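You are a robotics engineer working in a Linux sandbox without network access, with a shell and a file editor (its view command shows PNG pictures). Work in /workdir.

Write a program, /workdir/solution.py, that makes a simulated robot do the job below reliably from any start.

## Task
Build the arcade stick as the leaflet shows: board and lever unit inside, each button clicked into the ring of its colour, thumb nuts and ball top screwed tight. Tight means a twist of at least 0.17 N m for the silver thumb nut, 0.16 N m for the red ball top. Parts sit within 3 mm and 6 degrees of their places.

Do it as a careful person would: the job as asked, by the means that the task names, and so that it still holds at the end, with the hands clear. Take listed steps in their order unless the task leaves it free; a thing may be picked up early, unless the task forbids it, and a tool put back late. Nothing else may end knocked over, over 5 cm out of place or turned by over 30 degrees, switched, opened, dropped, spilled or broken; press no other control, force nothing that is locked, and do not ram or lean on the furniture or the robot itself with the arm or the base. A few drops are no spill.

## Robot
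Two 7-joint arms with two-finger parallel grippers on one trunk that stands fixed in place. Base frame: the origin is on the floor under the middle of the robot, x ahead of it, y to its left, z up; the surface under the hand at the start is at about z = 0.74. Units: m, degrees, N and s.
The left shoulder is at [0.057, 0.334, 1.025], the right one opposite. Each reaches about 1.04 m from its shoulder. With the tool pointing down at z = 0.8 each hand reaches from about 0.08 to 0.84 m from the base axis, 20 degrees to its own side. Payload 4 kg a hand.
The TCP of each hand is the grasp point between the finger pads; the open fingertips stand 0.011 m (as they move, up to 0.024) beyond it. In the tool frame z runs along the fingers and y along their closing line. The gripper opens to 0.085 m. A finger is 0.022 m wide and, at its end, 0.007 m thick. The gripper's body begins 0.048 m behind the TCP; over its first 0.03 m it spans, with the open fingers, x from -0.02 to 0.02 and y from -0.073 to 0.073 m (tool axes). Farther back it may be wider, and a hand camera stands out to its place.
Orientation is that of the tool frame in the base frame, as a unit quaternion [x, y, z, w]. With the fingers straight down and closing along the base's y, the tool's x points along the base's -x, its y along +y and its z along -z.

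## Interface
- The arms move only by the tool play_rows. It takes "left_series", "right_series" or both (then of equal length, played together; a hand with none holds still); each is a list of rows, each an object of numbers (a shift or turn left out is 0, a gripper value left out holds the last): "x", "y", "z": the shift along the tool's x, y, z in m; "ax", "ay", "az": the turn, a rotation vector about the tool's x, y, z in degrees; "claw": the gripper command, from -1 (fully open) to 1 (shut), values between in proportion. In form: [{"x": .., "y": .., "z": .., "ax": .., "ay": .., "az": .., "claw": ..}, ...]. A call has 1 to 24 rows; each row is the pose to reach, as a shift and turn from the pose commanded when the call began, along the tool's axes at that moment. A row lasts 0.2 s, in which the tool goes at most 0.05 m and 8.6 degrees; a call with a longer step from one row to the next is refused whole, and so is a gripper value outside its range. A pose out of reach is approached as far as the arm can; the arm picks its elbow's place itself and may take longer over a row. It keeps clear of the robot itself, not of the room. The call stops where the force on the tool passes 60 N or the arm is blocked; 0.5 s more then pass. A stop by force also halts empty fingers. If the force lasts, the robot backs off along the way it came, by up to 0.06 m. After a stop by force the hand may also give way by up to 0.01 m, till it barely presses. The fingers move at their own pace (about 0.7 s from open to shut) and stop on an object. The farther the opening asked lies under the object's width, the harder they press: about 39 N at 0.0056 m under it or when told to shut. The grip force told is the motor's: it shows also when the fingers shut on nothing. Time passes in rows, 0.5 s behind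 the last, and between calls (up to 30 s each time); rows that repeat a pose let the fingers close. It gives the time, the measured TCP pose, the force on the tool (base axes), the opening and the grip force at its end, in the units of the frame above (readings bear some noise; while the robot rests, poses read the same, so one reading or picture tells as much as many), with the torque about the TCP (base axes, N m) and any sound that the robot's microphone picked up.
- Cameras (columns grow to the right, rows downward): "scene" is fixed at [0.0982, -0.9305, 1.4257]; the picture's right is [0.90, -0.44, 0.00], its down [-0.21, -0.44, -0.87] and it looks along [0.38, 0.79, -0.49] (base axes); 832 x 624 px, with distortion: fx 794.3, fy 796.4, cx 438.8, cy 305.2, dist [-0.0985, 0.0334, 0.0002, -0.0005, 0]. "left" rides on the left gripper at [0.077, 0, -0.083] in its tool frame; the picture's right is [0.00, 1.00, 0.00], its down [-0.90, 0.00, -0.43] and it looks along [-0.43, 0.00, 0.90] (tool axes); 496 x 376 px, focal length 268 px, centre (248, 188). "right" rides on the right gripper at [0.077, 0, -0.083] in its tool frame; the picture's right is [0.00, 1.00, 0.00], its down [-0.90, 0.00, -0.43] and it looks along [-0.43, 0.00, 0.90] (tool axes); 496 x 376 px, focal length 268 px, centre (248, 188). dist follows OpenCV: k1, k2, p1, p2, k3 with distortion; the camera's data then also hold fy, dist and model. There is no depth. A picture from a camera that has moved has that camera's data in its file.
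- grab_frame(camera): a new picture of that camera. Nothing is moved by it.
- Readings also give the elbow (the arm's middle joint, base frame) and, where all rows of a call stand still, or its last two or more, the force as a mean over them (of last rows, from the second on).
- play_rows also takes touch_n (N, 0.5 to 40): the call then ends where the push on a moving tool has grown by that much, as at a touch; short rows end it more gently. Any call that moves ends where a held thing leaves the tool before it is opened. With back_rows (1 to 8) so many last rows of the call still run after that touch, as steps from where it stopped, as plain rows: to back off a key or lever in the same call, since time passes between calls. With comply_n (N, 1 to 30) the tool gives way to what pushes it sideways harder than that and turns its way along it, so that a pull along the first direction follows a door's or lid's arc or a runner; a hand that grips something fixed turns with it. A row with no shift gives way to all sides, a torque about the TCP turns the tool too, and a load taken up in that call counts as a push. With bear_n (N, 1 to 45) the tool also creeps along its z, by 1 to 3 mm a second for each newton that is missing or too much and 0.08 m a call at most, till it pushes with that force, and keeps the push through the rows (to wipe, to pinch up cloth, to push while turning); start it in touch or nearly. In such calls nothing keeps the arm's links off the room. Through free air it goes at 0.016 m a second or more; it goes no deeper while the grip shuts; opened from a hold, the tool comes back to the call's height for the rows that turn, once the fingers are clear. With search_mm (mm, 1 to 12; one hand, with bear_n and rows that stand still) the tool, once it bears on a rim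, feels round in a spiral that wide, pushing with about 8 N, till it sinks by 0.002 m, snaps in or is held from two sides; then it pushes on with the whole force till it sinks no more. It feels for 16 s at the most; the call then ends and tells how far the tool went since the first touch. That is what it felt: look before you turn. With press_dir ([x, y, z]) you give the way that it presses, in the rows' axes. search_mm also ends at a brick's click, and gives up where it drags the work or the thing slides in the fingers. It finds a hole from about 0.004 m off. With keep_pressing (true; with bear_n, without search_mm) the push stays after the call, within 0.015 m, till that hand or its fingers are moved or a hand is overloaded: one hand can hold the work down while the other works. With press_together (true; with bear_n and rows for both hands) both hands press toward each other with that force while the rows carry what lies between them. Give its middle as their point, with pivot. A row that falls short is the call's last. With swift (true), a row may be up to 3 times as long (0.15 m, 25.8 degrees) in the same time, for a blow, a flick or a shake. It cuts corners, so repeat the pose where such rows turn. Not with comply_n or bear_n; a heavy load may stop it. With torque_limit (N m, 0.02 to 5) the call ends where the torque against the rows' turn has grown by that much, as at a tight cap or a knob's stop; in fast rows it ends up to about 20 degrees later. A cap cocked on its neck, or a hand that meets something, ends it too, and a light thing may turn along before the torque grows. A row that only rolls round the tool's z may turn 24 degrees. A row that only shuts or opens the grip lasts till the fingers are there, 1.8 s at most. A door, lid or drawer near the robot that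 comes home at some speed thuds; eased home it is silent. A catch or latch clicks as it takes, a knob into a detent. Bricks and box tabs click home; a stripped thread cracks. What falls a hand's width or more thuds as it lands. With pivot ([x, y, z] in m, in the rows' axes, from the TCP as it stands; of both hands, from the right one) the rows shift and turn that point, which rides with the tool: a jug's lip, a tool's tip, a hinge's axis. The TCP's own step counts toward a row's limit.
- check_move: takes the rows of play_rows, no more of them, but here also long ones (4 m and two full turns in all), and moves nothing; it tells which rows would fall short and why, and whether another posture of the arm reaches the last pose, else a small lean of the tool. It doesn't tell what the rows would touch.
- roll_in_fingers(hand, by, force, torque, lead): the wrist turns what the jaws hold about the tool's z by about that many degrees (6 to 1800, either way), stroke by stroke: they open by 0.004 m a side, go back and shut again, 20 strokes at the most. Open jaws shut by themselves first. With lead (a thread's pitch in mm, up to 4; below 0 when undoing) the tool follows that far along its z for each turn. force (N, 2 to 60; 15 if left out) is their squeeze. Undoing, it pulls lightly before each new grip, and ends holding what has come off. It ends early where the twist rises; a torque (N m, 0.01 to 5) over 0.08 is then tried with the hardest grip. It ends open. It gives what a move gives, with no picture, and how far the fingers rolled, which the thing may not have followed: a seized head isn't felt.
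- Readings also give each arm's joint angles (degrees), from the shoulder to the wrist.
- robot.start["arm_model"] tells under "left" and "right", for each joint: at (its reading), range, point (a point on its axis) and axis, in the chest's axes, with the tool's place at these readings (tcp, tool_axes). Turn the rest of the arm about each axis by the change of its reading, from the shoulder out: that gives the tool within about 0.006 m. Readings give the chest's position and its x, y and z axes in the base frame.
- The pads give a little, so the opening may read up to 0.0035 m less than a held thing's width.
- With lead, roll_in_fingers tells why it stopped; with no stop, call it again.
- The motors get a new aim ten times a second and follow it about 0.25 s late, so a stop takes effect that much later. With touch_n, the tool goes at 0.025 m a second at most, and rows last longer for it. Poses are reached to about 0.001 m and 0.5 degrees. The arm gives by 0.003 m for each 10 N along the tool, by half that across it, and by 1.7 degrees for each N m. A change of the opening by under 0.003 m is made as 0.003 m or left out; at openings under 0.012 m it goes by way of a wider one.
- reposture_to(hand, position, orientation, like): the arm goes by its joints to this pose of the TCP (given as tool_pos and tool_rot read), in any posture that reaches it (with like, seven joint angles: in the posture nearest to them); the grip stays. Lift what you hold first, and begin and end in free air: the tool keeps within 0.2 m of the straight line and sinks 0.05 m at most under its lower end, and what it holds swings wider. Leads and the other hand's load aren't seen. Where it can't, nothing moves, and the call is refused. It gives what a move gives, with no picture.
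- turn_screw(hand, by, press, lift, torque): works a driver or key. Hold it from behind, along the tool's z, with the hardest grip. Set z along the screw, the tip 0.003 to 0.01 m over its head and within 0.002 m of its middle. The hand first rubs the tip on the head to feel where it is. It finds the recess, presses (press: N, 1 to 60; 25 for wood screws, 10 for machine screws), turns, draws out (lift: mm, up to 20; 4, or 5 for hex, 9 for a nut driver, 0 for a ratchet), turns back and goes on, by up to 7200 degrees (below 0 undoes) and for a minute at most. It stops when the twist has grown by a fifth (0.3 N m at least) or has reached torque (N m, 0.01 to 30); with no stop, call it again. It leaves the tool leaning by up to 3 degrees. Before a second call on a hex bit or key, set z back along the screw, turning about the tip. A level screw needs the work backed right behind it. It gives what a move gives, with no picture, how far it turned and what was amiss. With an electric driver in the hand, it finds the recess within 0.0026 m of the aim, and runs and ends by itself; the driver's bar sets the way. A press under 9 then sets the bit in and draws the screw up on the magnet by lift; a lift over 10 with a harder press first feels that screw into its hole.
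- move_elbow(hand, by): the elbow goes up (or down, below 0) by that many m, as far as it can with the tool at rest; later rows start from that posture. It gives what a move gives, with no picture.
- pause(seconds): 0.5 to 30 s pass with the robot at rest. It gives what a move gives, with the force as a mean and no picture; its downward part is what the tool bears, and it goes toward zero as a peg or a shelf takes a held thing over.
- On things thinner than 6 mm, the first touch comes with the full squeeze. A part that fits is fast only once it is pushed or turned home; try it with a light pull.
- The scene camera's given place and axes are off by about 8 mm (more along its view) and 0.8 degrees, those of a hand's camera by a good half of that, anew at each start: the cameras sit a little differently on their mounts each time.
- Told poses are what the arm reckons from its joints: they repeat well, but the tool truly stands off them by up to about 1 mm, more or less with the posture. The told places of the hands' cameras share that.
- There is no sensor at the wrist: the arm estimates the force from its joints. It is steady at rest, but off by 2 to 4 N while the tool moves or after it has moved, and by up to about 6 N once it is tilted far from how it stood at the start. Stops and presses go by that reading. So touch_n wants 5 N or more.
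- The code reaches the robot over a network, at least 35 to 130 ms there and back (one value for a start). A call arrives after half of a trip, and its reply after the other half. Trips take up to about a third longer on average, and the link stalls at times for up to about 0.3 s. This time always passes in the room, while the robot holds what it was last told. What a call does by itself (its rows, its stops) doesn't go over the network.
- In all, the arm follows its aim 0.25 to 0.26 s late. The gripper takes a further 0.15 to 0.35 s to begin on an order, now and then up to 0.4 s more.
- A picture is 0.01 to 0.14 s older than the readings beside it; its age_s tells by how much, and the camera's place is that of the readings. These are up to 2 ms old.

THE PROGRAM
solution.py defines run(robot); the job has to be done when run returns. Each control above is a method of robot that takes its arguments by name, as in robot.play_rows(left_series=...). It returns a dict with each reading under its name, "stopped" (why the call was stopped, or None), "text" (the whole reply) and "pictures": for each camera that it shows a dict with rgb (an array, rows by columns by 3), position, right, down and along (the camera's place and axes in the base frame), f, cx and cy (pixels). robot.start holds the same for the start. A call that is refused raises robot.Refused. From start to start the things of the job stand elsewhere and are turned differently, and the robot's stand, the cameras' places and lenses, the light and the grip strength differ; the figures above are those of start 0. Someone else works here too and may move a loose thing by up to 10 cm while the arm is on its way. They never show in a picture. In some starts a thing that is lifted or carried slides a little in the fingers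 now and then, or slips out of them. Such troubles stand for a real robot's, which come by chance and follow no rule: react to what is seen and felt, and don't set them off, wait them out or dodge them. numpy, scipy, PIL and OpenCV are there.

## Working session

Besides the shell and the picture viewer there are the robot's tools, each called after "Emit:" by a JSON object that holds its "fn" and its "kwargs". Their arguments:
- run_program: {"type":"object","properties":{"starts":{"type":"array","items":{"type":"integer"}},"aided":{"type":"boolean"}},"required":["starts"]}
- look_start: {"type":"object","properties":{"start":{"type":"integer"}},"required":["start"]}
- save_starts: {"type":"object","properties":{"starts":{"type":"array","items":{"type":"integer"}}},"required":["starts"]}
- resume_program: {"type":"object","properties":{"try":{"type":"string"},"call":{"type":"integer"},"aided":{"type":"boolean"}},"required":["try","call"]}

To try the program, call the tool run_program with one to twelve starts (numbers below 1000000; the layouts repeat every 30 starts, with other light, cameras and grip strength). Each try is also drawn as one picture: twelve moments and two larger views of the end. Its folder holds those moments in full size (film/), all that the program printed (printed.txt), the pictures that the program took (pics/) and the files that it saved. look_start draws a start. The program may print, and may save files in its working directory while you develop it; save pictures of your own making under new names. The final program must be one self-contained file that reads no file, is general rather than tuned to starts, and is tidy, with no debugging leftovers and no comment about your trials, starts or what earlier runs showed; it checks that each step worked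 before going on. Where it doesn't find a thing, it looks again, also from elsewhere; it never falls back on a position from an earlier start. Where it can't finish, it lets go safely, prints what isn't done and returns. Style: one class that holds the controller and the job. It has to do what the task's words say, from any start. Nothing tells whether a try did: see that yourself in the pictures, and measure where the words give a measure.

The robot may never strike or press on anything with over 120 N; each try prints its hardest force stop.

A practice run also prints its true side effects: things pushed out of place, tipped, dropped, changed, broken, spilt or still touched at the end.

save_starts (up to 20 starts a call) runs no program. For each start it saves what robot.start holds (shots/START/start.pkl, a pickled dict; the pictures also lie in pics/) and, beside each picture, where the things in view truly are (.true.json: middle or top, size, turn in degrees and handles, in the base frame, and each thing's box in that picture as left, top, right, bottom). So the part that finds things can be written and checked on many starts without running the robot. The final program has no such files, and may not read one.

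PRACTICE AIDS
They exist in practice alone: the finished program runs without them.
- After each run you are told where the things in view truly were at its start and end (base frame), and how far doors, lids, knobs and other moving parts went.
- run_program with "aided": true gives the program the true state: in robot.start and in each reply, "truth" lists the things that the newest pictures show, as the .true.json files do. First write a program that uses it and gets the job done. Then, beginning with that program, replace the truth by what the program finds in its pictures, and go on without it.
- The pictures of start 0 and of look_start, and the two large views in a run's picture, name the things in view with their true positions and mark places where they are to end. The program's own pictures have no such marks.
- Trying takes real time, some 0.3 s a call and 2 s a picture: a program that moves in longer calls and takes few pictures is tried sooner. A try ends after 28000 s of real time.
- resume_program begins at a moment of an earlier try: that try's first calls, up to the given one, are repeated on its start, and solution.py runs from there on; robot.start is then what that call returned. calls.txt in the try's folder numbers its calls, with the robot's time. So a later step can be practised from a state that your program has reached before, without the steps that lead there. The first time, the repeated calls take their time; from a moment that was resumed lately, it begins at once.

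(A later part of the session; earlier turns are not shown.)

View /workdir/runs/012_start0/film.png

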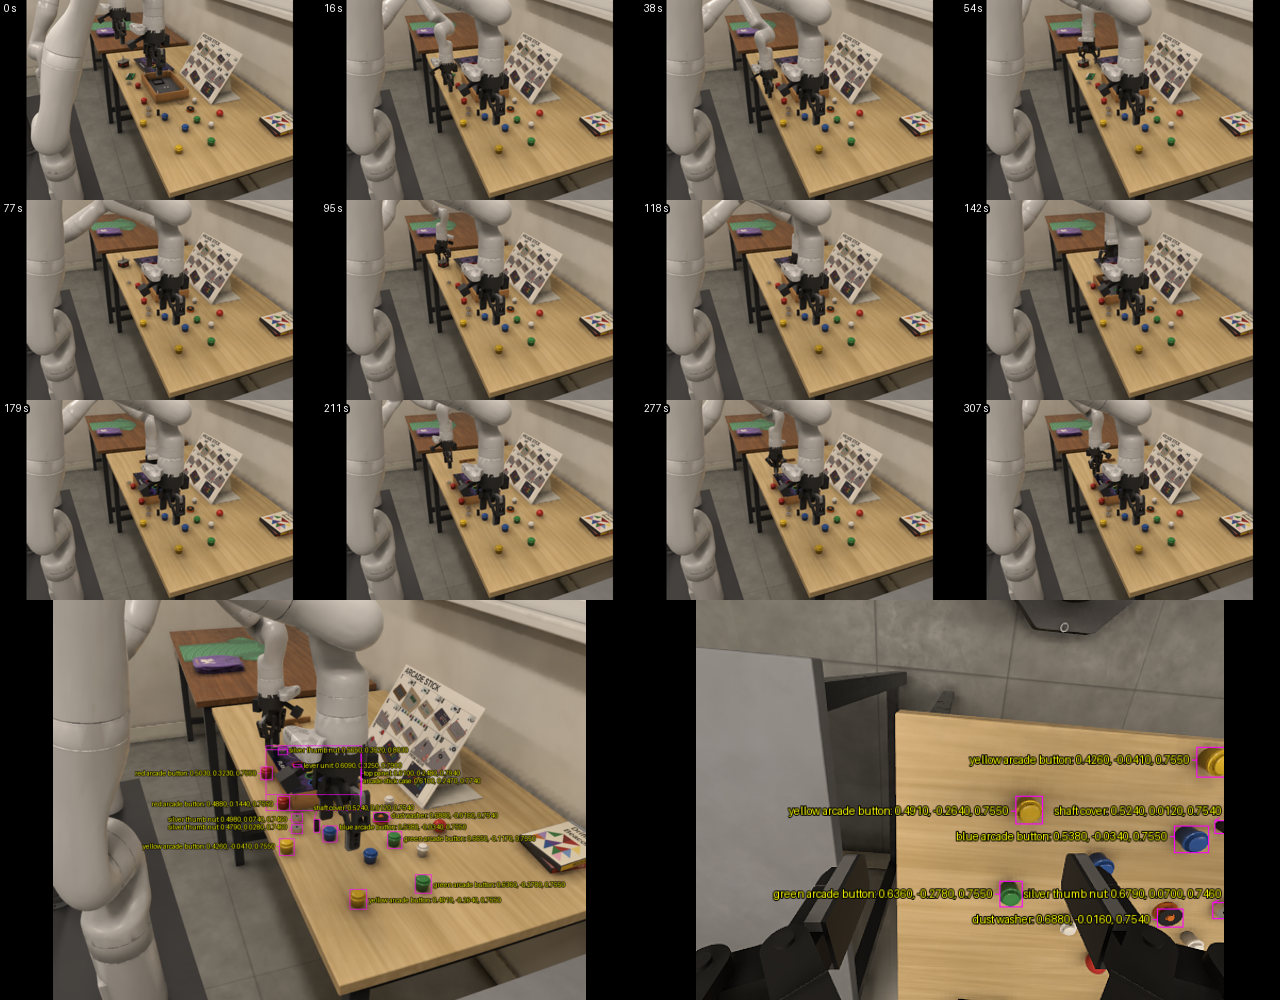

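```bash
cd /workdir; df -h . | tail -1
mkdir -p src; cat > src/motion_test.py <<'EOF'
import numpy as np, pickle, time
from scipy.spatial.transform import Rotation
SHOULDER = {"left": np.array([0.06, 0.33, 1.025]), "right": np.array([0.06, -0.33, 1.025])}
def turn(vector): return Rotation.from_rotvec(vector, degrees=True).as_matrix()
def turn_of(matrix): return Rotation.from_matrix(matrix).as_rotvec(degrees=True)
def wrap(a): return (a+180)%360-180
def pointing_down(yaw, lean=0.0): return turn([0,0,yaw]) @ turn([0,180-lean,0])
class M:
    def __init__(s,robot):
        s.robot=robot; s.state=dict(robot.start); s.aim={h:s.pose(h) for h in SHOULDER}; s.meta=[]
    def pose(s,h): return np.array(s.state[h+'_tool_pos']), Rotation.from_quat(s.state[h+'_tool_rot']).as_matrix()
    def play(s,h,poses,**kw):
        for k in range(0,len(poses),20):
            p0,R0=s.aim[h]; part=poses[k:k+20]
            rows=[dict(zip(('x','y','z','ax','ay','az'),map(float,[*(R0.T@(p-p0)),*turn_of(R0.T@R)]))) for p,R in part]
            s.state.update(s.robot.play_rows(**{h+'_series':rows},**kw)); s.aim[h]=part[-1]
            if s.state['stopped']: print('STOP',s.state['stopped']); s.aim[h]=s.pose(h); return
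        p,R=s.pose(h); a,A=s.aim[h]
        print(h,np.round((p-a)*1000,1),np.round(turn_of(R@A.T),2),s.state[h+'_joint angles'],s.state['time'])
        s.aim[h]=(a+0.4*(p-a), turn(0.3*turn_of(R@A.T))@A)
    def roll(s,h,by):
        n=int(np.ceil(abs(by)/23.5)); s.state.update(s.robot.play_rows(**{h+'_series':[{'az':by*(i+1)/n} for i in range(n)]}))
        s.aim[h]=(s.aim[h][0],s.aim[h][1]@turn([0,0,by]))
        if s.state['stopped']: print('STOP',s.state['stopped']); s.aim[h]=s.pose(h)
    def move(s,h,p,R):
        p=np.array(p,float); p0,R0=s.aim[h]; q=Rotation.from_matrix(R0.T@R).as_quat(); twist=wrap(2*np.degrees(np.arctan2(q[2],q[3])))
        az=lambda v: np.degrees(np.arctan2(*(v-SHOULDER[h])[1::-1]))
        end=s.state[h+'_joint angles'][6]+twist+az(p)-az(p0)
        if abs(end)>185: twist-=360*np.sign(end)
        n=int(np.ceil(np.linalg.norm(p-p0)/0.048))
        spare=twist-np.clip(twist,-8*n,8*n)
        if abs(spare)>35: s.roll(h,spare); p0,R0=s.aim[h]
        w=turn_of(R0.T@R); n=max(n,int(np.ceil(np.linalg.norm(w)/8.4)),1)
        s.play(h,[(p0+(p-p0)*f,R0@turn(w*f)) for f in list(np.arange(1,n+1)/n)+[1]])
    def shot(s,h,tag):
        r=s.robot.grab_frame(camera=h); s.state.update(r); pic={k:v for k,v in r['pictures'][h].items() if k!='rgb'}
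        s.meta.append(dict(pic=pic,tag=tag,cam=h,state={k:v for k,v in s.state.items() if k not in('pictures','text','arm_model')}))
        if len(s.meta)==1: print(list(r))
def run(robot):
    t0=time.time(); m=M(robot)
    P=[t for t in robot.start['truth'] if t['name']=='top panel'][0]['centre']
    m.move('right',[.5,-.40,.98],pointing_down(0)); m.move('right',[.58,-.40,.98],pointing_down(90)); m.shot('right','survey')
    for y in (.05,.21,.38,.55,.72):
        m.move('left',[.56,y,.98],pointing_down(90)); m.shot('left','survey')
    for x,y in ((.60,-.25),(.60,-.10),(.56,.03)):
        m.move('right',[x,y,.98],pointing_down(90)); m.shot('right','survey')
    for x,y,yaw in ((.62,-.08,180),(.58,-.05,270)):
        m.move('right',[x,y,.94],pointing_down(yaw)); m.shot('right','survey')
    for yaw,z in ((90,.85),(180,.88),(270,.85)):
        p=np.array([P[0],P[1]-.04,z]); d=p[:2]-SHOULDER['left'][:2]; p[:2]=SHOULDER['left'][:2]+d*min(1,.67/np.linalg.norm(d))
        m.move('left',p,pointing_down(yaw)); m.shot('left','panel')
    pickle.dump(m.meta,open('meta.pkl','wb')); print('real',time.strftime('%T',time.gmtime(t0)),round(time.time()-t0))
EOF
cp src/motion_test.py solution.py
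```

```text
/dev/vda        252G  1.6G   80G   2% /
```

Emit:
{"fn": "run_program", "kwargs": {"starts": [3,9,15,22], "aided": true}}

```text
start 3: the program ran to its end; ended at 30 s after 36 calls; force stops 0; side effects: none; picture: runs/013_start3/film.png
truly, at the start (base frame, m): arcade stick case middle [0.68, 0.147, 0.774], turned -99.0 degrees; encoder board middle [0.645, 0.35, 0.745], turned 5.0 degrees; lever unit middle [0.615, 0.727, 0.78], turned 26.0 degrees; top panel middle [0.694, 0.474, 0.764], turned -111.0 degrees; shaft cover middle [0.435, -0.091, 0.754], turned 98.0 degrees; dust washer middle [0.714, -0.065, 0.754], turned -106.0 degrees; silver thumb nut middle [0.653, -0.077, 0.746], turned -34.0 degrees; silver thumb nut middle [0.549, 0.259, 0.746], turned -17.0 degrees; silver thumb nut middle [0.426, -0.014, 0.746], turned -105.0 degrees; silver thumb nut middle [0.535, 0.084, 0.746], turned -113.0 degrees; red arcade button middle [0.475, -0.155, 0.755], turned -81.0 degrees; yellow arcade button middle [0.795, -0.182, 0.755], turned -117.0 degrees; green arcade button middle [0.486, 0.16, 0.755], turned -168.0 degrees; blue arcade button middle [0.518, -0.27, 0.755], turned -76.0 degrees; red arcade button middle [0.446, 0.092, 0.755], turned 155.0 degrees; yellow arcade button middle [0.49, -0.054, 0.755], turned 49.0 degrees
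truly, at the end (base frame, m): arcade stick case middle [0.68, 0.147, 0.774], turned -99.0 degrees; encoder board middle [0.645, 0.35, 0.745], turned 5.0 degrees; lever unit middle [0.615, 0.727, 0.78], turned 26.0 degrees; top panel middle [0.694, 0.474, 0.764], turned -111.0 degrees; shaft cover middle [0.435, -0.091, 0.754], turned 98.0 degrees; dust washer middle [0.714, -0.065, 0.754], turned -106.0 degrees; silver thumb nut middle [0.653, -0.077, 0.746], turned -34.0 degrees; silver thumb nut middle [0.426, -0.014, 0.746], turned -105.0 degrees; silver thumb nut middle [0.535, 0.084, 0.746], turned -113.0 degrees; red arcade button middle [0.475, -0.155, 0.755], turned -81.0 degrees; yellow arcade button middle [0.795, -0.182, 0.755], turned -117.0 degrees; blue arcade button middle [0.518, -0.27, 0.755], turned -76.0 degrees; green arcade button middle [0.432, -0.212, 0.755], turned 170.0 degrees; blue arcade button middle [0.708, -0.149, 0.755], turned -98.0 degrees; small white button middle [0.559, -0.035, 0.755], turned -44.0 degrees; red ball top middle [0.552, -0.136, 0.756], turned 159.0 degrees
right [-0.3 -0.5  0.4] [ 0.   -0.11 -0.11] [-40.7, 29.7, -48.7, 90.5, 23.3, 70.4, 167.7] 1.8
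right [-80.4   1.3  -0.7] [ -0.08   0.08 -40.71] [-44.4, 75.0, -118.4, 90.3, 72.8, 117.4, 175.3] 4.7
['stopped', 'text', 'taken', 'truth', 'pictures']
left [-0.1 -0.7 -0.3] [-0.08  0.08 -0.16] [31.7, 39.0, 5.3, 62.5, -3.5, 78.7, 63.3] 7.9
left [-0.5  0.3  0.5] [-0.08  0.08 -0.16] [17.6, 30.6, 7.3, 77.4, -4.0, 72.2, 80.1] 9.7
left [-0.2  0.2 -0.1] [ 0.08 -0.24  0.16] [0.3, 29.0, 9.8, 80.5, -4.9, 70.7, 99.8] 11.5
left [-0.2  0.5  0.4] [-0.   -0.    0.16] [-18.6, 35.1, 9.9, 69.6, -5.9, 75.7, 118.0] 13.3
left [-0.3  0.2  0. ] [-0.   -0.    0.16] [-34.6, 49.4, 10.6, 42.4, -8.1, 88.7, 131.5] 15.1
right [ -93.9 -141.2   -0.6] [ -0.25  -0.41 -40.2 ] [-43.1, 74.6, -117.7, 89.7, 73.4, 116.9, 175.5] 15.9
right [ -81.9 -273.    -1.8] [ -0.41  -0.41 -39.18] [-39.7, 75.2, -117.8, 87.9, 74.9, 117.6, 175.3] 16.8
right [ -46.3 -365.4   -1.9] [  0.08  -1.07 -33.28] [-35.7, 75.3, -118.5, 89.9, 74.6, 117.4, 175.1] 18.5
right [-108.  -256.    36.1] [   0.98   -0.7  -122.87] [-35.9, 75.5, -118.6, 90.4, 74.5, 117.2, 175.4] 20.1
right [ -69.2 -286.4   36.2] [ -1.3    0.   147.23] [-36.0, 75.5, -118.6, 90.7, 74.4, 117.2, 175.2] 21.7
left [ 0.4 -0.5  0. ] [-0.   -0.    0.16] [-4.8, 55.4, 11.5, 54.4, -10.0, 71.0, 104.5] 24.3
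left [-0.4 -0.4  0.7] [ 0.23 -0.23  0.11] [11.5, 62.0, 60.6, 53.8, -50.4, 85.6, 33.2] 27.2
left [-0.5  0.4  0.4] [-0.08  0.08 -0.32] [14.1, 68.5, 72.5, 55.7, -62.5, 88.7, -51.8] 30.3
real 21:22:07 32

start 9: the program ran to its end; ended at 34 s after 36 calls; force stops 0; side effects: none; picture: runs/013_start9/film.png
truly, at the start (base frame, m): arcade stick case middle [0.556, 0.266, 0.774], turned -82.0 degrees; encoder board middle [0.388, 0.489, 0.745], turned -78.0 degrees; lever unit middle [0.384, 0.63, 0.78], turned -10.0 degrees; top panel middle [0.538, 0.61, 0.764], turned -84.0 degrees; shaft cover middle [0.554, -0.229, 0.754], turned 160.0 degrees; dust washer middle [0.735, 0.096, 0.754], turned -79.0 degrees; silver thumb nut middle [0.319, 0.509, 0.746], turned -3.0 degrees; silver thumb nut middle [0.396, 0.331, 0.746], turned -177.0 degrees; silver thumb nut middle [0.417, 0.083, 0.746], turned 129.0 degrees; silver thumb nut middle [0.393, 0.188, 0.746], turned -90.0 degrees; red arcade button middle [0.476, 0.028, 0.755], turned -19.0 degrees; yellow arcade button middle [0.533, -0.061, 0.755], turned 50.0 degrees; green arcade button middle [0.362, 0.047, 0.755], turned -123.0 degrees; blue arcade button middle [0.398, -0.076, 0.755], turned -112.0 degrees; red arcade button middle [0.54, -0.15, 0.755], turned 125.0 degrees; yellow arcade button middle [0.655, 0.035, 0.755], turned 13.0 degrees
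truly, at the end (base frame, m): arcade stick case middle [0.556, 0.266, 0.774], turned -82.0 degrees; encoder board middle [0.388, 0.489, 0.745], turned -78.0 degrees; lever unit middle [0.384, 0.63, 0.78], turned -10.0 degrees; top panel middle [0.538, 0.61, 0.764], turned -84.0 degrees; shaft cover middle [0.554, -0.229, 0.754], turned 160.0 degrees; dust washer middle [0.735, 0.096, 0.754], turned -79.0 degrees; silver thumb nut middle [0.319, 0.509, 0.746], turned -3.0 degrees; silver thumb nut middle [0.396, 0.331, 0.746], turned -177.0 degrees; silver thumb nut middle [0.417, 0.083, 0.746], turned 129.0 degrees; silver thumb nut middle [0.393, 0.188, 0.746], turned -90.0 degrees; red arcade button middle [0.476, 0.028, 0.755], turned -19.0 degrees; yellow arcade button middle [0.533, -0.061, 0.755], turned 50.0 degrees; green arcade button middle [0.362, 0.047, 0.755], turned -123.0 degrees; blue arcade button middle [0.398, -0.076, 0.755], turned -112.0 degrees; red arcade button middle [0.54, -0.15, 0.755], turned 125.0 degrees; yellow arcade button middle [0.655, 0.035, 0.755], turned 13.0 degrees
right [ 0.3 -0.7 -0.3] [0.23 0.   0.  ] [-35.4, 27.1, -39.1, 90.5, 17.8, 68.8, 172.9] 2.0
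right [-80.    0.5  -0.1] [ -0.     0.   -40.46] [-44.4, 75.0, -118.5, 90.2, 72.9, 117.4, 175.6] 5.1
['stopped', 'text', 'taken', 'truth', 'pictures']
left [-0.2 -0.3 -0.6] [ 0.16  0.   -0.  ] [2.5, 58.1, -77.5, 60.7, 56.4, 95.8, 28.7] 11.0
left [-0.2  0.2  0.3] [ 0.16 -0.    0.  ] [-21.1, 54.8, -82.5, 75.6, 54.3, 92.3, 37.1] 12.7
left [ 0.4  0.8 -0.3] [-0.   -0.    0.16] [-41.8, 56.8, -87.3, 78.2, 56.9, 94.2, 53.2] 14.3
left [ 0.   0.2 -1. ] [-0.16  0.    0.16] [-54.6, 60.7, -87.5, 67.9, 61.7, 98.6, 75.1] 16.1
left [ 0.1 -0.2 -0.6] [-0.08  0.08  0.16] [-55.6, 65.2, -82.4, 40.5, 68.0, 104.1, 103.9] 18.0
right [ -94.3 -141.7   -0.7] [  0.33  -0.33 -39.95] [-43.4, 74.9, -118.1, 89.9, 73.3, 116.7, 175.7] 18.8
right [ -82.5 -274.1   -1.3] [  0.17  -0.5  -39.33] [-40.1, 75.4, -118.2, 88.1, 74.9, 117.4, 175.3] 19.7
right [ -46.1 -366.    -2.6] [ -0.16  -0.82 -33.18] [-35.6, 75.5, -118.5, 89.7, 74.6, 117.5, 175.4] 21.5
right [-107.7 -256.1   36. ] [   0.98   -0.7  -122.87] [-35.9, 75.6, -118.6, 90.4, 74.6, 117.2, 175.4] 23.1
right [ -68.7 -286.5   35.6] [-1.4100e+00 -1.1000e-01  1.4764e+02] [-36.1, 75.7, -118.7, 90.7, 74.5, 117.2, 175.7] 24.8
left [-0.2 -0.3  0.4] [ 0.16 -0.    0.  ] [-60.6, 70.1, -83.3, 82.3, 69.4, 86.4, 70.1] 26.6
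left [-0.9  0.1 -0.4] [-0.   -0.   -0.11] [-40.0, 41.4, -23.1, 81.4, 17.3, 60.6, 13.7] 30.1
left [ 0.3  0.4 -0.1] [-0.08 -0.08 -0.16] [-2.4, 47.0, 44.1, 85.0, -35.2, 62.4, -35.8] 33.5
real 21:22:04 35

start 15: the program ran to its end; ended at 32 s after 36 calls; force stops 0; side effects: none; picture: runs/013_start15/film.png
truly, at the start (base frame, m): arcade stick case middle [0.584, 0.264, 0.774], turned 92.0 degrees; encoder board middle [0.379, 0.525, 0.745], turned 7.0 degrees; lever unit middle [0.365, 0.65, 0.78], turned 31.0 degrees; top panel middle [0.537, 0.581, 0.764], turned -84.0 degrees; shaft cover middle [0.475, -0.017, 0.754], turned -18.0 degrees; dust washer middle [0.53, 0.017, 0.754], turned -92.0 degrees; silver thumb nut middle [0.377, 0.447, 0.746], turned 101.0 degrees; silver thumb nut middle [0.434, 0.338, 0.746], turned 79.0 degrees; silver thumb nut middle [0.394, 0.089, 0.746], turned -164.0 degrees; silver thumb nut middle [0.367, 0.23, 0.746], turned -155.0 degrees; red arcade button middle [0.733, 0.003, 0.755], turned -173.0 degrees; yellow arcade button middle [0.444, 0.111, 0.755], turned -25.0 degrees; green arcade button middle [0.599, -0.007, 0.755], turned -54.0 degrees; blue arcade button middle [0.445, -0.134, 0.755], turned 44.0 degrees; red arcade button middle [0.386, 0.297, 0.755], turned -151.0 degrees; yellow arcade button middle [0.408, 0.171, 0.755], turned 157.0 degrees
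truly, at the end (base frame, m): arcade stick case middle [0.584, 0.264, 0.774], turned 92.0 degrees; encoder board middle [0.379, 0.525, 0.745], turned 7.0 degrees; lever unit middle [0.365, 0.65, 0.78], turned 31.0 degrees; top panel middle [0.537, 0.581, 0.764], turned -84.0 degrees; shaft cover middle [0.475, -0.017, 0.754], turned -18.0 degrees; dust washer middle [0.53, 0.017, 0.754], turned -92.0 degrees; silver thumb nut middle [0.377, 0.447, 0.746], turned 101.0 degrees; silver thumb nut middle [0.434, 0.338, 0.746], turned 79.0 degrees; silver thumb nut middle [0.394, 0.089, 0.746], turned -164.0 degrees; silver thumb nut middle [0.367, 0.23, 0.746], turned -155.0 degrees; red arcade button middle [0.733, 0.003, 0.755], turned -173.0 degrees; yellow arcade button middle [0.444, 0.111, 0.755], turned -25.0 degrees; green arcade button middle [0.599, -0.007, 0.755], turned -54.0 degrees; blue arcade button middle [0.445, -0.134, 0.755], turned 44.0 degrees; red arcade button middle [0.386, 0.297, 0.755], turned -151.0 degrees; yellow arcade button middle [0.408, 0.171, 0.755], turned 157.0 degrees
right [ 0.4 -0.2  0.1] [0.11 0.   0.  ] [-36.8, 27.8, -41.6, 90.4, 19.2, 69.2, 171.5] 2.7
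right [-80.    0.7  -0.7] [ -0.08  -0.08 -40.71] [-44.4, 75.0, -118.5, 90.4, 73.0, 117.3, 175.3] 6.5
['stopped', 'text', 'taken', 'truth', 'pictures']
left [-0.3 -0.4 -0.3] [-0.    0.32  0.08] [38.1, 39.7, 18.9, 62.4, -12.2, 80.0, 68.8] 9.8
left [0.2 0.3 0. ] [-0.   -0.16 -0.08] [25.6, 31.2, 20.5, 77.9, -10.9, 72.7, 85.5] 11.5
left [ 0.1  0.3 -0.4] [ 0.08 -0.08 -0.08] [7.7, 29.8, 22.1, 80.6, -11.3, 71.6, 105.3] 13.1
left [-0.3  0.2 -0.2] [-0.    0.   -0.08] [-11.7, 35.9, 22.8, 70.2, -13.5, 76.5, 123.8] 14.9
left [0.  0.2 0. ] [-0.    0.16 -0.16] [-30.8, 49.9, 22.0, 42.7, -16.6, 89.6, 135.6] 16.7
right [ -93.5 -141.5   -0.7] [  0.25  -0.41 -40.2 ] [-43.4, 74.8, -118.1, 89.8, 73.4, 116.7, 175.6] 17.5
right [ -82.4 -273.6   -2.1] [ -0.17  -0.66 -39.18] [-40.0, 75.3, -118.0, 88.4, 75.0, 117.3, 175.2] 18.3
right [ -45.9 -366.    -2.5] [  0.08  -0.9  -33.38] [-35.7, 75.4, -118.5, 89.7, 74.6, 117.4, 175.3] 20.7
right [-107.  -256.4   36.6] [   0.84   -0.7  -122.87] [-35.8, 75.5, -118.5, 90.0, 74.6, 117.3, 175.6] 23.0
right [ -69.  -286.9   35.6] [ -1.52  -0.22 147.48] [-36.3, 75.6, -118.7, 90.9, 74.5, 117.0, 175.6] 24.6
left [ 0.4 -0.7  0.6] [ 0.16 -0.   -0.16] [-11.5, 40.7, 20.8, 87.5, -16.4, 54.8, 127.2] 26.5
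left [0.3 0.2 0.2] [-0.34 -0.    0.23] [11.2, 53.6, 69.8, 86.3, -51.1, 76.4, 63.3] 29.2
left [-0.1  0.5 -0.2] [-0.24  0.08  0.08] [14.1, 65.8, 83.9, 88.4, -65.5, 85.4, -18.1] 32.2
real 21:22:06 33

start 22: the program ran to its end; ended at 31 s after 36 calls; force stops 0; side effects: none; picture: runs/013_start22/film.png
truly, at the start (base frame, m): arcade stick case middle [0.676, 0.164, 0.774], turned -88.0 degrees; encoder board middle [0.659, 0.379, 0.745], turned 14.0 degrees; lever unit middle [0.533, 0.638, 0.78], turned -154.0 degrees; top panel middle [0.723, 0.501, 0.764], turned -92.0 degrees; shaft cover middle [0.48, 0.08, 0.754], turned -117.0 degrees; dust washer middle [0.717, -0.03, 0.754], turned -96.0 degrees; silver thumb nut middle [0.514, 0.387, 0.746], turned 128.0 degrees; silver thumb nut middle [0.416, 0.044, 0.746], turned 124.0 degrees; silver thumb nut middle [0.499, 0.151, 0.746], turned 133.0 degrees; silver thumb nut middle [0.485, 0.218, 0.746], turned 99.0 degrees; red arcade button middle [0.413, -0.241, 0.755], turned -7.0 degrees; yellow arcade button middle [0.557, -0.268, 0.755], turned 143.0 degrees; green arcade button middle [0.51, -0.041, 0.755], turned 39.0 degrees; blue arcade button middle [0.43, -0.138, 0.755], turned -148.0 degrees; red arcade button middle [0.563, -0.116, 0.755], turned 122.0 degrees; yellow arcade button middle [0.573, -0.021, 0.755], turned 1.0 degrees
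truly, at the end (base frame, m): arcade stick case middle [0.676, 0.164, 0.774], turned -88.0 degrees; encoder board middle [0.659, 0.379, 0.745], turned 14.0 degrees; lever unit middle [0.533, 0.638, 0.78], turned -154.0 degrees; top panel middle [0.723, 0.501, 0.764], turned -92.0 degrees; shaft cover middle [0.48, 0.08, 0.754], turned -117.0 degrees; dust washer middle [0.717, -0.03, 0.754], turned -96.0 degrees; silver thumb nut middle [0.514, 0.387, 0.746], turned 128.0 degrees; silver thumb nut middle [0.416, 0.044, 0.746], turned 124.0 degrees; silver thumb nut middle [0.499, 0.151, 0.746], turned 133.0 degrees; silver thumb nut middle [0.485, 0.218, 0.746], turned 99.0 degrees; red arcade button middle [0.413, -0.241, 0.755], turned -7.0 degrees; yellow arcade button middle [0.557, -0.268, 0.755], turned 143.0 degrees; green arcade button middle [0.51, -0.041, 0.755], turned 39.0 degrees; blue arcade button middle [0.43, -0.138, 0.755], turned -148.0 degrees; red arcade button middle [0.563, -0.116, 0.755], turned 122.0 degrees; yellow arcade button middle [0.573, -0.021, 0.755], turned 1.0 degrees
right [-0.6 -0.3  0. ] [ 0.11  0.   -0.11] [-38.3, 28.4, -44.3, 90.5, 20.7, 69.6, 170.1] 1.9
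right [-79.8   1.1  -0.4] [ -0.17  -0.17 -40.46] [-44.2, 75.0, -118.6, 90.4, 73.1, 117.5, 175.4] 5.0
['stopped', 'text', 'taken', 'truth', 'pictures']
left [-0.3 -0.5  0.2] [-0.    0.16  0.  ] [32.5, 39.1, 6.9, 62.4, -4.5, 79.0, 63.7] 8.1
left [-0.5  1.  -0.2] [-0.08  0.08  0.  ] [18.2, 30.6, 8.4, 77.6, -4.6, 72.1, 80.5] 9.8
left [-0.4  0.1  0.6] [-0.08  0.08  0.  ] [0.8, 29.2, 11.0, 80.1, -5.7, 71.3, 100.6] 11.6
left [0.  0.3 0. ] [-0.08  0.08  0.  ] [-18.1, 35.3, 10.9, 69.6, -6.5, 75.9, 118.6] 13.5
left [-0.5 -0.1  0.1] [-0.   -0.32  0.  ] [-34.2, 49.1, 11.7, 43.1, -9.0, 88.2, 132.2] 15.3
right [ -94.2 -140.8   -0.6] [  0.17  -0.5  -40.05] [-43.3, 74.9, -118.2, 90.0, 73.4, 116.8, 175.5] 16.2
right [ -81.9 -273.7   -1.2] [  0.17  -0.5  -39.18] [-40.0, 75.3, -118.0, 88.0, 74.9, 117.4, 175.4] 17.2
right [ -46.4 -365.6   -2.4] [ -0.    -0.66 -33.28] [-35.6, 75.5, -118.5, 89.6, 74.5, 117.5, 175.5] 18.9
right [-107.4 -255.8   36.3] [   0.84   -0.84 -122.87] [-35.9, 75.5, -118.5, 90.3, 74.6, 117.2, 175.4] 20.5
right [ -68.5 -286.    35.2] [ -1.52   0.   147.64] [-36.0, 75.6, -118.5, 90.7, 74.6, 117.1, 175.7] 22.2
left [ 0.3 -0.6 -0.3] [0.08 0.08 0.  ] [-7.6, 60.1, 11.1, 43.9, -9.7, 76.6, 105.4] 24.5
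left [0.2 0.4 0.4] [-0.   -0.34  0.11] [2.7, 62.5, 47.8, 42.7, -41.4, 86.0, 27.4] 27.5
left [0.4 0.1 0. ] [0.   0.16 0.16] [6.0, 67.7, 60.7, 44.5, -53.8, 87.5, -58.3] 30.5
real 21:22:07 32
```

```bash
cd /workdir; grep real runs/01[3-9]*/printed.txt; cat runs/*_start9/printed.txt | cut -c1-330
```

```text
runs/013_start15/printed.txt:real 21:22:06 33
runs/013_start22/printed.txt:real 21:22:07 32
runs/013_start3/printed.txt:real 21:22:07 32
runs/013_start9/printed.txt:real 21:22:04 35
right [ 0.3 -0.7 -0.3] [0.23 0.   0.  ] [-35.4, 27.1, -39.1, 90.5, 17.8, 68.8, 172.9] 2.0
right [-80.    0.5  -0.1] [ -0.     0.   -40.46] [-44.4, 75.0, -118.5, 90.2, 72.9, 117.4, 175.6] 5.1
['stopped', 'text', 'taken', 'truth', 'pictures']
left [-0.2 -0.3 -0.6] [ 0.16  0.   -0.  ] [2.5, 58.1, -77.5, 60.7, 56.4, 95.8, 28.7] 11.0
left [-0.2  0.2  0.3] [ 0.16 -0.    0.  ] [-21.1, 54.8, -82.5, 75.6, 54.3, 92.3, 37.1] 12.7
left [ 0.4  0.8 -0.3] [-0.   -0.    0.16] [-41.8, 56.8, -87.3, 78.2, 56.9, 94.2, 53.2] 14.3
left [ 0.   0.2 -1. ] [-0.16  0.    0.16] [-54.6, 60.7, -87.5, 67.9, 61.7, 98.6, 75.1] 16.1
left [ 0.1 -0.2 -0.6] [-0.08  0.08  0.16] [-55.6, 65.2, -82.4, 40.5, 68.0, 104.1, 103.9] 18.0
right [ -94.3 -141.7   -0.7] [  0.33  -0.33 -39.95] [-43.4, 74.9, -118.1, 89.9, 73.3, 116.7, 175.7] 18.8
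right [ -82.5 -274.1   -1.3] [  0.17  -0.5  -39.33] [-40.1, 75.4, -118.2, 88.1, 74.9, 117.4, 175.3] 19.7
right [ -46.1 -366.    -2.6] [ -0.16  -0.82 -33.18] [-35.6, 75.5, -118.5, 89.7, 74.6, 117.5, 175.4] 21.5
right [-107.7 -256.1   36. ] [   0.98   -0.7  -122.87] [-35.9, 75.6, -118.6, 90.4, 74.6, 117.2, 175.4] 23.1
right [ -68.7 -286.5   35.6] [-1.4100e+00 -1.1000e-01  1.4764e+02] [-36.1, 75.7, -118.7, 90.7, 74.5, 117.2, 175.7] 24.8
left [-0.2 -0.3  0.4] [ 0.16 -0.    0.  ] [-60.6, 70.1, -83.3, 82.3, 69.4, 86.4, 70.1] 26.6
left [-0.9  0.1 -0.4] [-0.   -0.   -0.11] [-40.0, 41.4, -23.1, 81.4, 17.3, 60.6, 13.7] 30.1
left [ 0.3  0.4 -0.1] [-0.08 -0.08 -0.16] [-2.4, 47.0, 44.1, 85.0, -35.2, 62.4, -35.8] 33.5
real 21:22:04 35
```

```bash
cd /workdir && ls && ls dev src runs
```

```text
dev
pics
runs
shots
solution.py
src
start0
v
dev:
__pycache__
base.py
case0.npy
e1.py
e2.py
e3.py
e4.py
e5.py
e6.py
e7.py
fit0.py
h.py
m1.py
m2.py
m3.py
m4.py
mount0.npy
view.py

runs:
003_start9
004_start0
005_start0
006_start0
007_start0
008_start0
009_start0
010_start0
011_start0
012_start0
013_start15
013_start22
013_start3
013_start9

src:
motion_test.py
```

```bash
cd /workdir && cat src/motion_test.py && cat dev/base.py
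```

```text
import numpy as np, pickle, time
from scipy.spatial.transform import Rotation
SHOULDER = {"left": np.array([0.06, 0.33, 1.025]), "right": np.array([0.06, -0.33, 1.025])}
def turn(vector): return Rotation.from_rotvec(vector, degrees=True).as_matrix()
def turn_of(matrix): return Rotation.from_matrix(matrix).as_rotvec(degrees=True)
def wrap(a): return (a+180)%360-180
def pointing_down(yaw, lean=0.0): return turn([0,0,yaw]) @ turn([0,180-lean,0])
class M:
    def __init__(s,robot):
        s.robot=robot; s.state=dict(robot.start); s.aim={h:s.pose(h) for h in SHOULDER}; s.meta=[]
    def pose(s,h): return np.array(s.state[h+'_tool_pos']), Rotation.from_quat(s.state[h+'_tool_rot']).as_matrix()
    def play(s,h,poses,**kw):
        for k in range(0,len(poses),20):
            p0,R0=s.aim[h]; part=poses[k:k+20]
            rows=[dict(zip(('x','y','z','ax','ay','az'),map(float,[*(R0.T@(p-p0)),*turn_of(R0.T@R)]))) for p,R in part]
            s.state.update(s.robot.play_rows(**{h+'_series':rows},**kw)); s.aim[h]=part[-1]
            if s.state['stopped']: print('STOP',s.state['stopped']); s.aim[h]=s.pose(h); return
        p,R=s.pose(h); a,A=s.aim[h]
        print(h,np.round((p-a)*1000,1),np.round(turn_of(R@A.T),2),s.state[h+'_joint angles'],s.state['time'])
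        s.aim[h]=(a+0.4*(p-a), turn(0.3*turn_of(R@A.T))@A)
    def roll(s,h,by):
        n=int(np.ceil(abs(by)/23.5)); s.state.update(s.robot.play_rows(**{h+'_series':[{'az':by*(i+1)/n} for i in range(n)]}))
        s.aim[h]=(s.aim[h][0],s.aim[h][1]@turn([0,0,by]))
        if s.state['stopped']: print('STOP',s.state['stopped']); s.aim[h]=s.pose(h)
    def move(s,h,p,R):
        p=np.array(p,float); p0,R0=s.aim[h]; q=Rotation.from_matrix(R0.T@R).as_quat(); twist=wrap(2*np.degrees(np.arctan2(q[2],q[3])))
        az=lambda v: np.degrees(np.arctan2(*(v-SHOULDER[h])[1::-1]))
        end=s.state[h+'_joint angles'][6]+twist+az(p)-az(p0)
        if abs(end)>185: twist-=360*np.sign(end)
        n=int(np.ceil(np.linalg.norm(p-p0)/0.048))
        spare=twist-np.clip(twist,-8*n,8*n)
        if abs(spare)>35: s.roll(h,spare); p0,R0=s.aim[h]
        w=turn_of(R0.T@R); n=max(n,int(np.ceil(np.linalg.norm(w)/8.4)),1)
        s.play(h,[(p0+(p-p0)*f,R0@turn(w*f)) for f in list(np.arange(1,n+1)/n)+[1]])
    def shot(s,h,tag):
        r=s.robot.grab_frame(camera=h); s.state.update(r); pic={k:v for k,v in r['pictures'][h].items() if k!='rgb'}
        s.meta.append(dict(pic=pic,tag=tag,cam=h,state={k:v for k,v in s.state.items() if k not in('pictures','text','arm_model')}))
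        if len(s.meta)==1: print(list(r))
def run(robot):
    t0=time.time(); m=M(robot)
    P=[t for t in robot.start['truth'] if t['name']=='top panel'][0]['centre']
    m.move('right',[.5,-.40,.98],pointing_down(0)); m.move('right',[.58,-.40,.98],pointing_down(90)); m.shot('right','survey')
    for y in (.05,.21,.38,.55,.72):
        m.move('left',[.56,y,.98],pointing_down(90)); m.shot('left','survey')
    for x,y in ((.60,-.25),(.60,-.10),(.56,.03)):
        m.move('right',[x,y,.98],pointing_down(90)); m.shot('right','survey')
    for x,y,yaw in ((.62,-.08,180),(.58,-.05,270)):
        m.move('right',[x,y,.94],pointing_down(yaw)); m.shot('right','survey')
    for yaw,z in ((90,.85),(180,.88),(270,.85)):
        p=np.array([P[0],P[1]-.04,z]); d=p[:2]-SHOULDER['left'][:2]; p[:2]=SHOULDER['left'][:2]+d*min(1,.67/np.linalg.norm(d))
        m.move('left',p,pointing_down(yaw)); m.shot('left','panel')
    pickle.dump(m.meta,open('meta.pkl','wb')); print('real',time.strftime('%T',time.gmtime(t0)),round(time.time()-t0))
import numpy as np, cv2, pickle, os, time, json
from scipy.spatial.transform import Rotation as Rot

def down(yaw=0.0, pitch=0.0):
    """tool pointing down; yaw about base z; pitch tips the fingers forward"""
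    R0 = np.array([[-1,0,0],[0,1,0],[0,0,-1.0]])
    return Rot.from_euler('z',yaw,degrees=True).as_matrix() @ Rot.from_euler('y',-pitch,degrees=True).as_matrix() @ R0

class B:
    def __init__(s, robot):
        s.r = robot; s.st = dict(robot.start); s.shots=[]
    def take(s, rep):
        s.st.update({k:v for k,v in rep.items() if k!='pictures'}); s.last=rep; return rep
    def pose(s,h):
        return np.array(s.st[h+'_tool_pos']), Rot.from_quat(s.st[h+'_tool_rot']).as_matrix()
    def go(s,h,p=None,R=None,claw=None,step=0.045,ang=8.0,**kw):
        p0,R0=s.pose(h)
        p=p0 if p is None else np.array(p,float); R=R0 if R is None else R
        for it in range(5):
            p0,R0=s.pose(h)
            d=R0.T@(p-p0); w=Rot.from_matrix(R0.T@R).as_rotvec(degrees=True)
            n=max(1,int(np.ceil(max(np.linalg.norm(d)/step,np.linalg.norm(w)/ang))))
            rows=[]
            for i in range(1,min(n,24)+1):
                f=i/n; row=dict(zip(('x','y','z','ax','ay','az'),map(float,list(d*f)+list(w*f))))
                if claw is not None: row['claw']=float(claw)
                rows.append(row)
            rep=s.take(s.r.play_rows(**{h+'_series':rows},**kw))
            if n<=24 or rep['stopped']: break
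        p1,R1=s.pose(h)
        if rep['stopped']: print('STOP',rep['stopped'])
        return rep
    def claw(s,h,width):
        return s.take(s.r.play_rows(**{h+'_series':[{'claw':float(np.clip(1-2*width/0.085,-1,1))}]}))
    def shot(s,cam,tag=''):
        rep=s.take(s.r.grab_frame(camera=cam)); pic=dict(rep['pictures'][cam]); pic['tag']=tag; pic['cam']=cam
        pic['st']={k:v for k,v in s.st.items() if k not in('text','pictures','arm_model')}
        s.shots.append(pic); return pic
    def save(s,name='shots.pkl'):
        pickle.dump(s.shots,open(name,'wb'))
    def truth(s,name):
        return [t for t in s.st['truth'] if t['name']==name]
    def show(s,h,tag=''):
        print(tag,'t',s.st['time'],'pos',s.st[h+'_tool_pos'],'F',s.st[h+'_force'],'T',s.st[h+'_ft_torque'],'w',s.st[h+'_gripper_width'],s.st[h+'_gripper_force'],'|',s.st['stopped'])
    def goy(s,h,p,yaw,pitch=0,claw=None):
        """yaw in steps so that the turn keeps its direction"""
        y0=getattr(s,'yaw',{}).get(h,0); s.yaw=getattr(s,'yaw',{})
        p0=s.pose(h)[0]; p=np.array(p,float)
        n=int(abs(yaw-y0)//150)+1
        for i in range(1,n+1):
            rep=s.go(h,p0+(p-p0)*i/n,down(y0+(yaw-y0)*i/n,pitch),claw)
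        s.yaw[h]=yaw
        return rep
```

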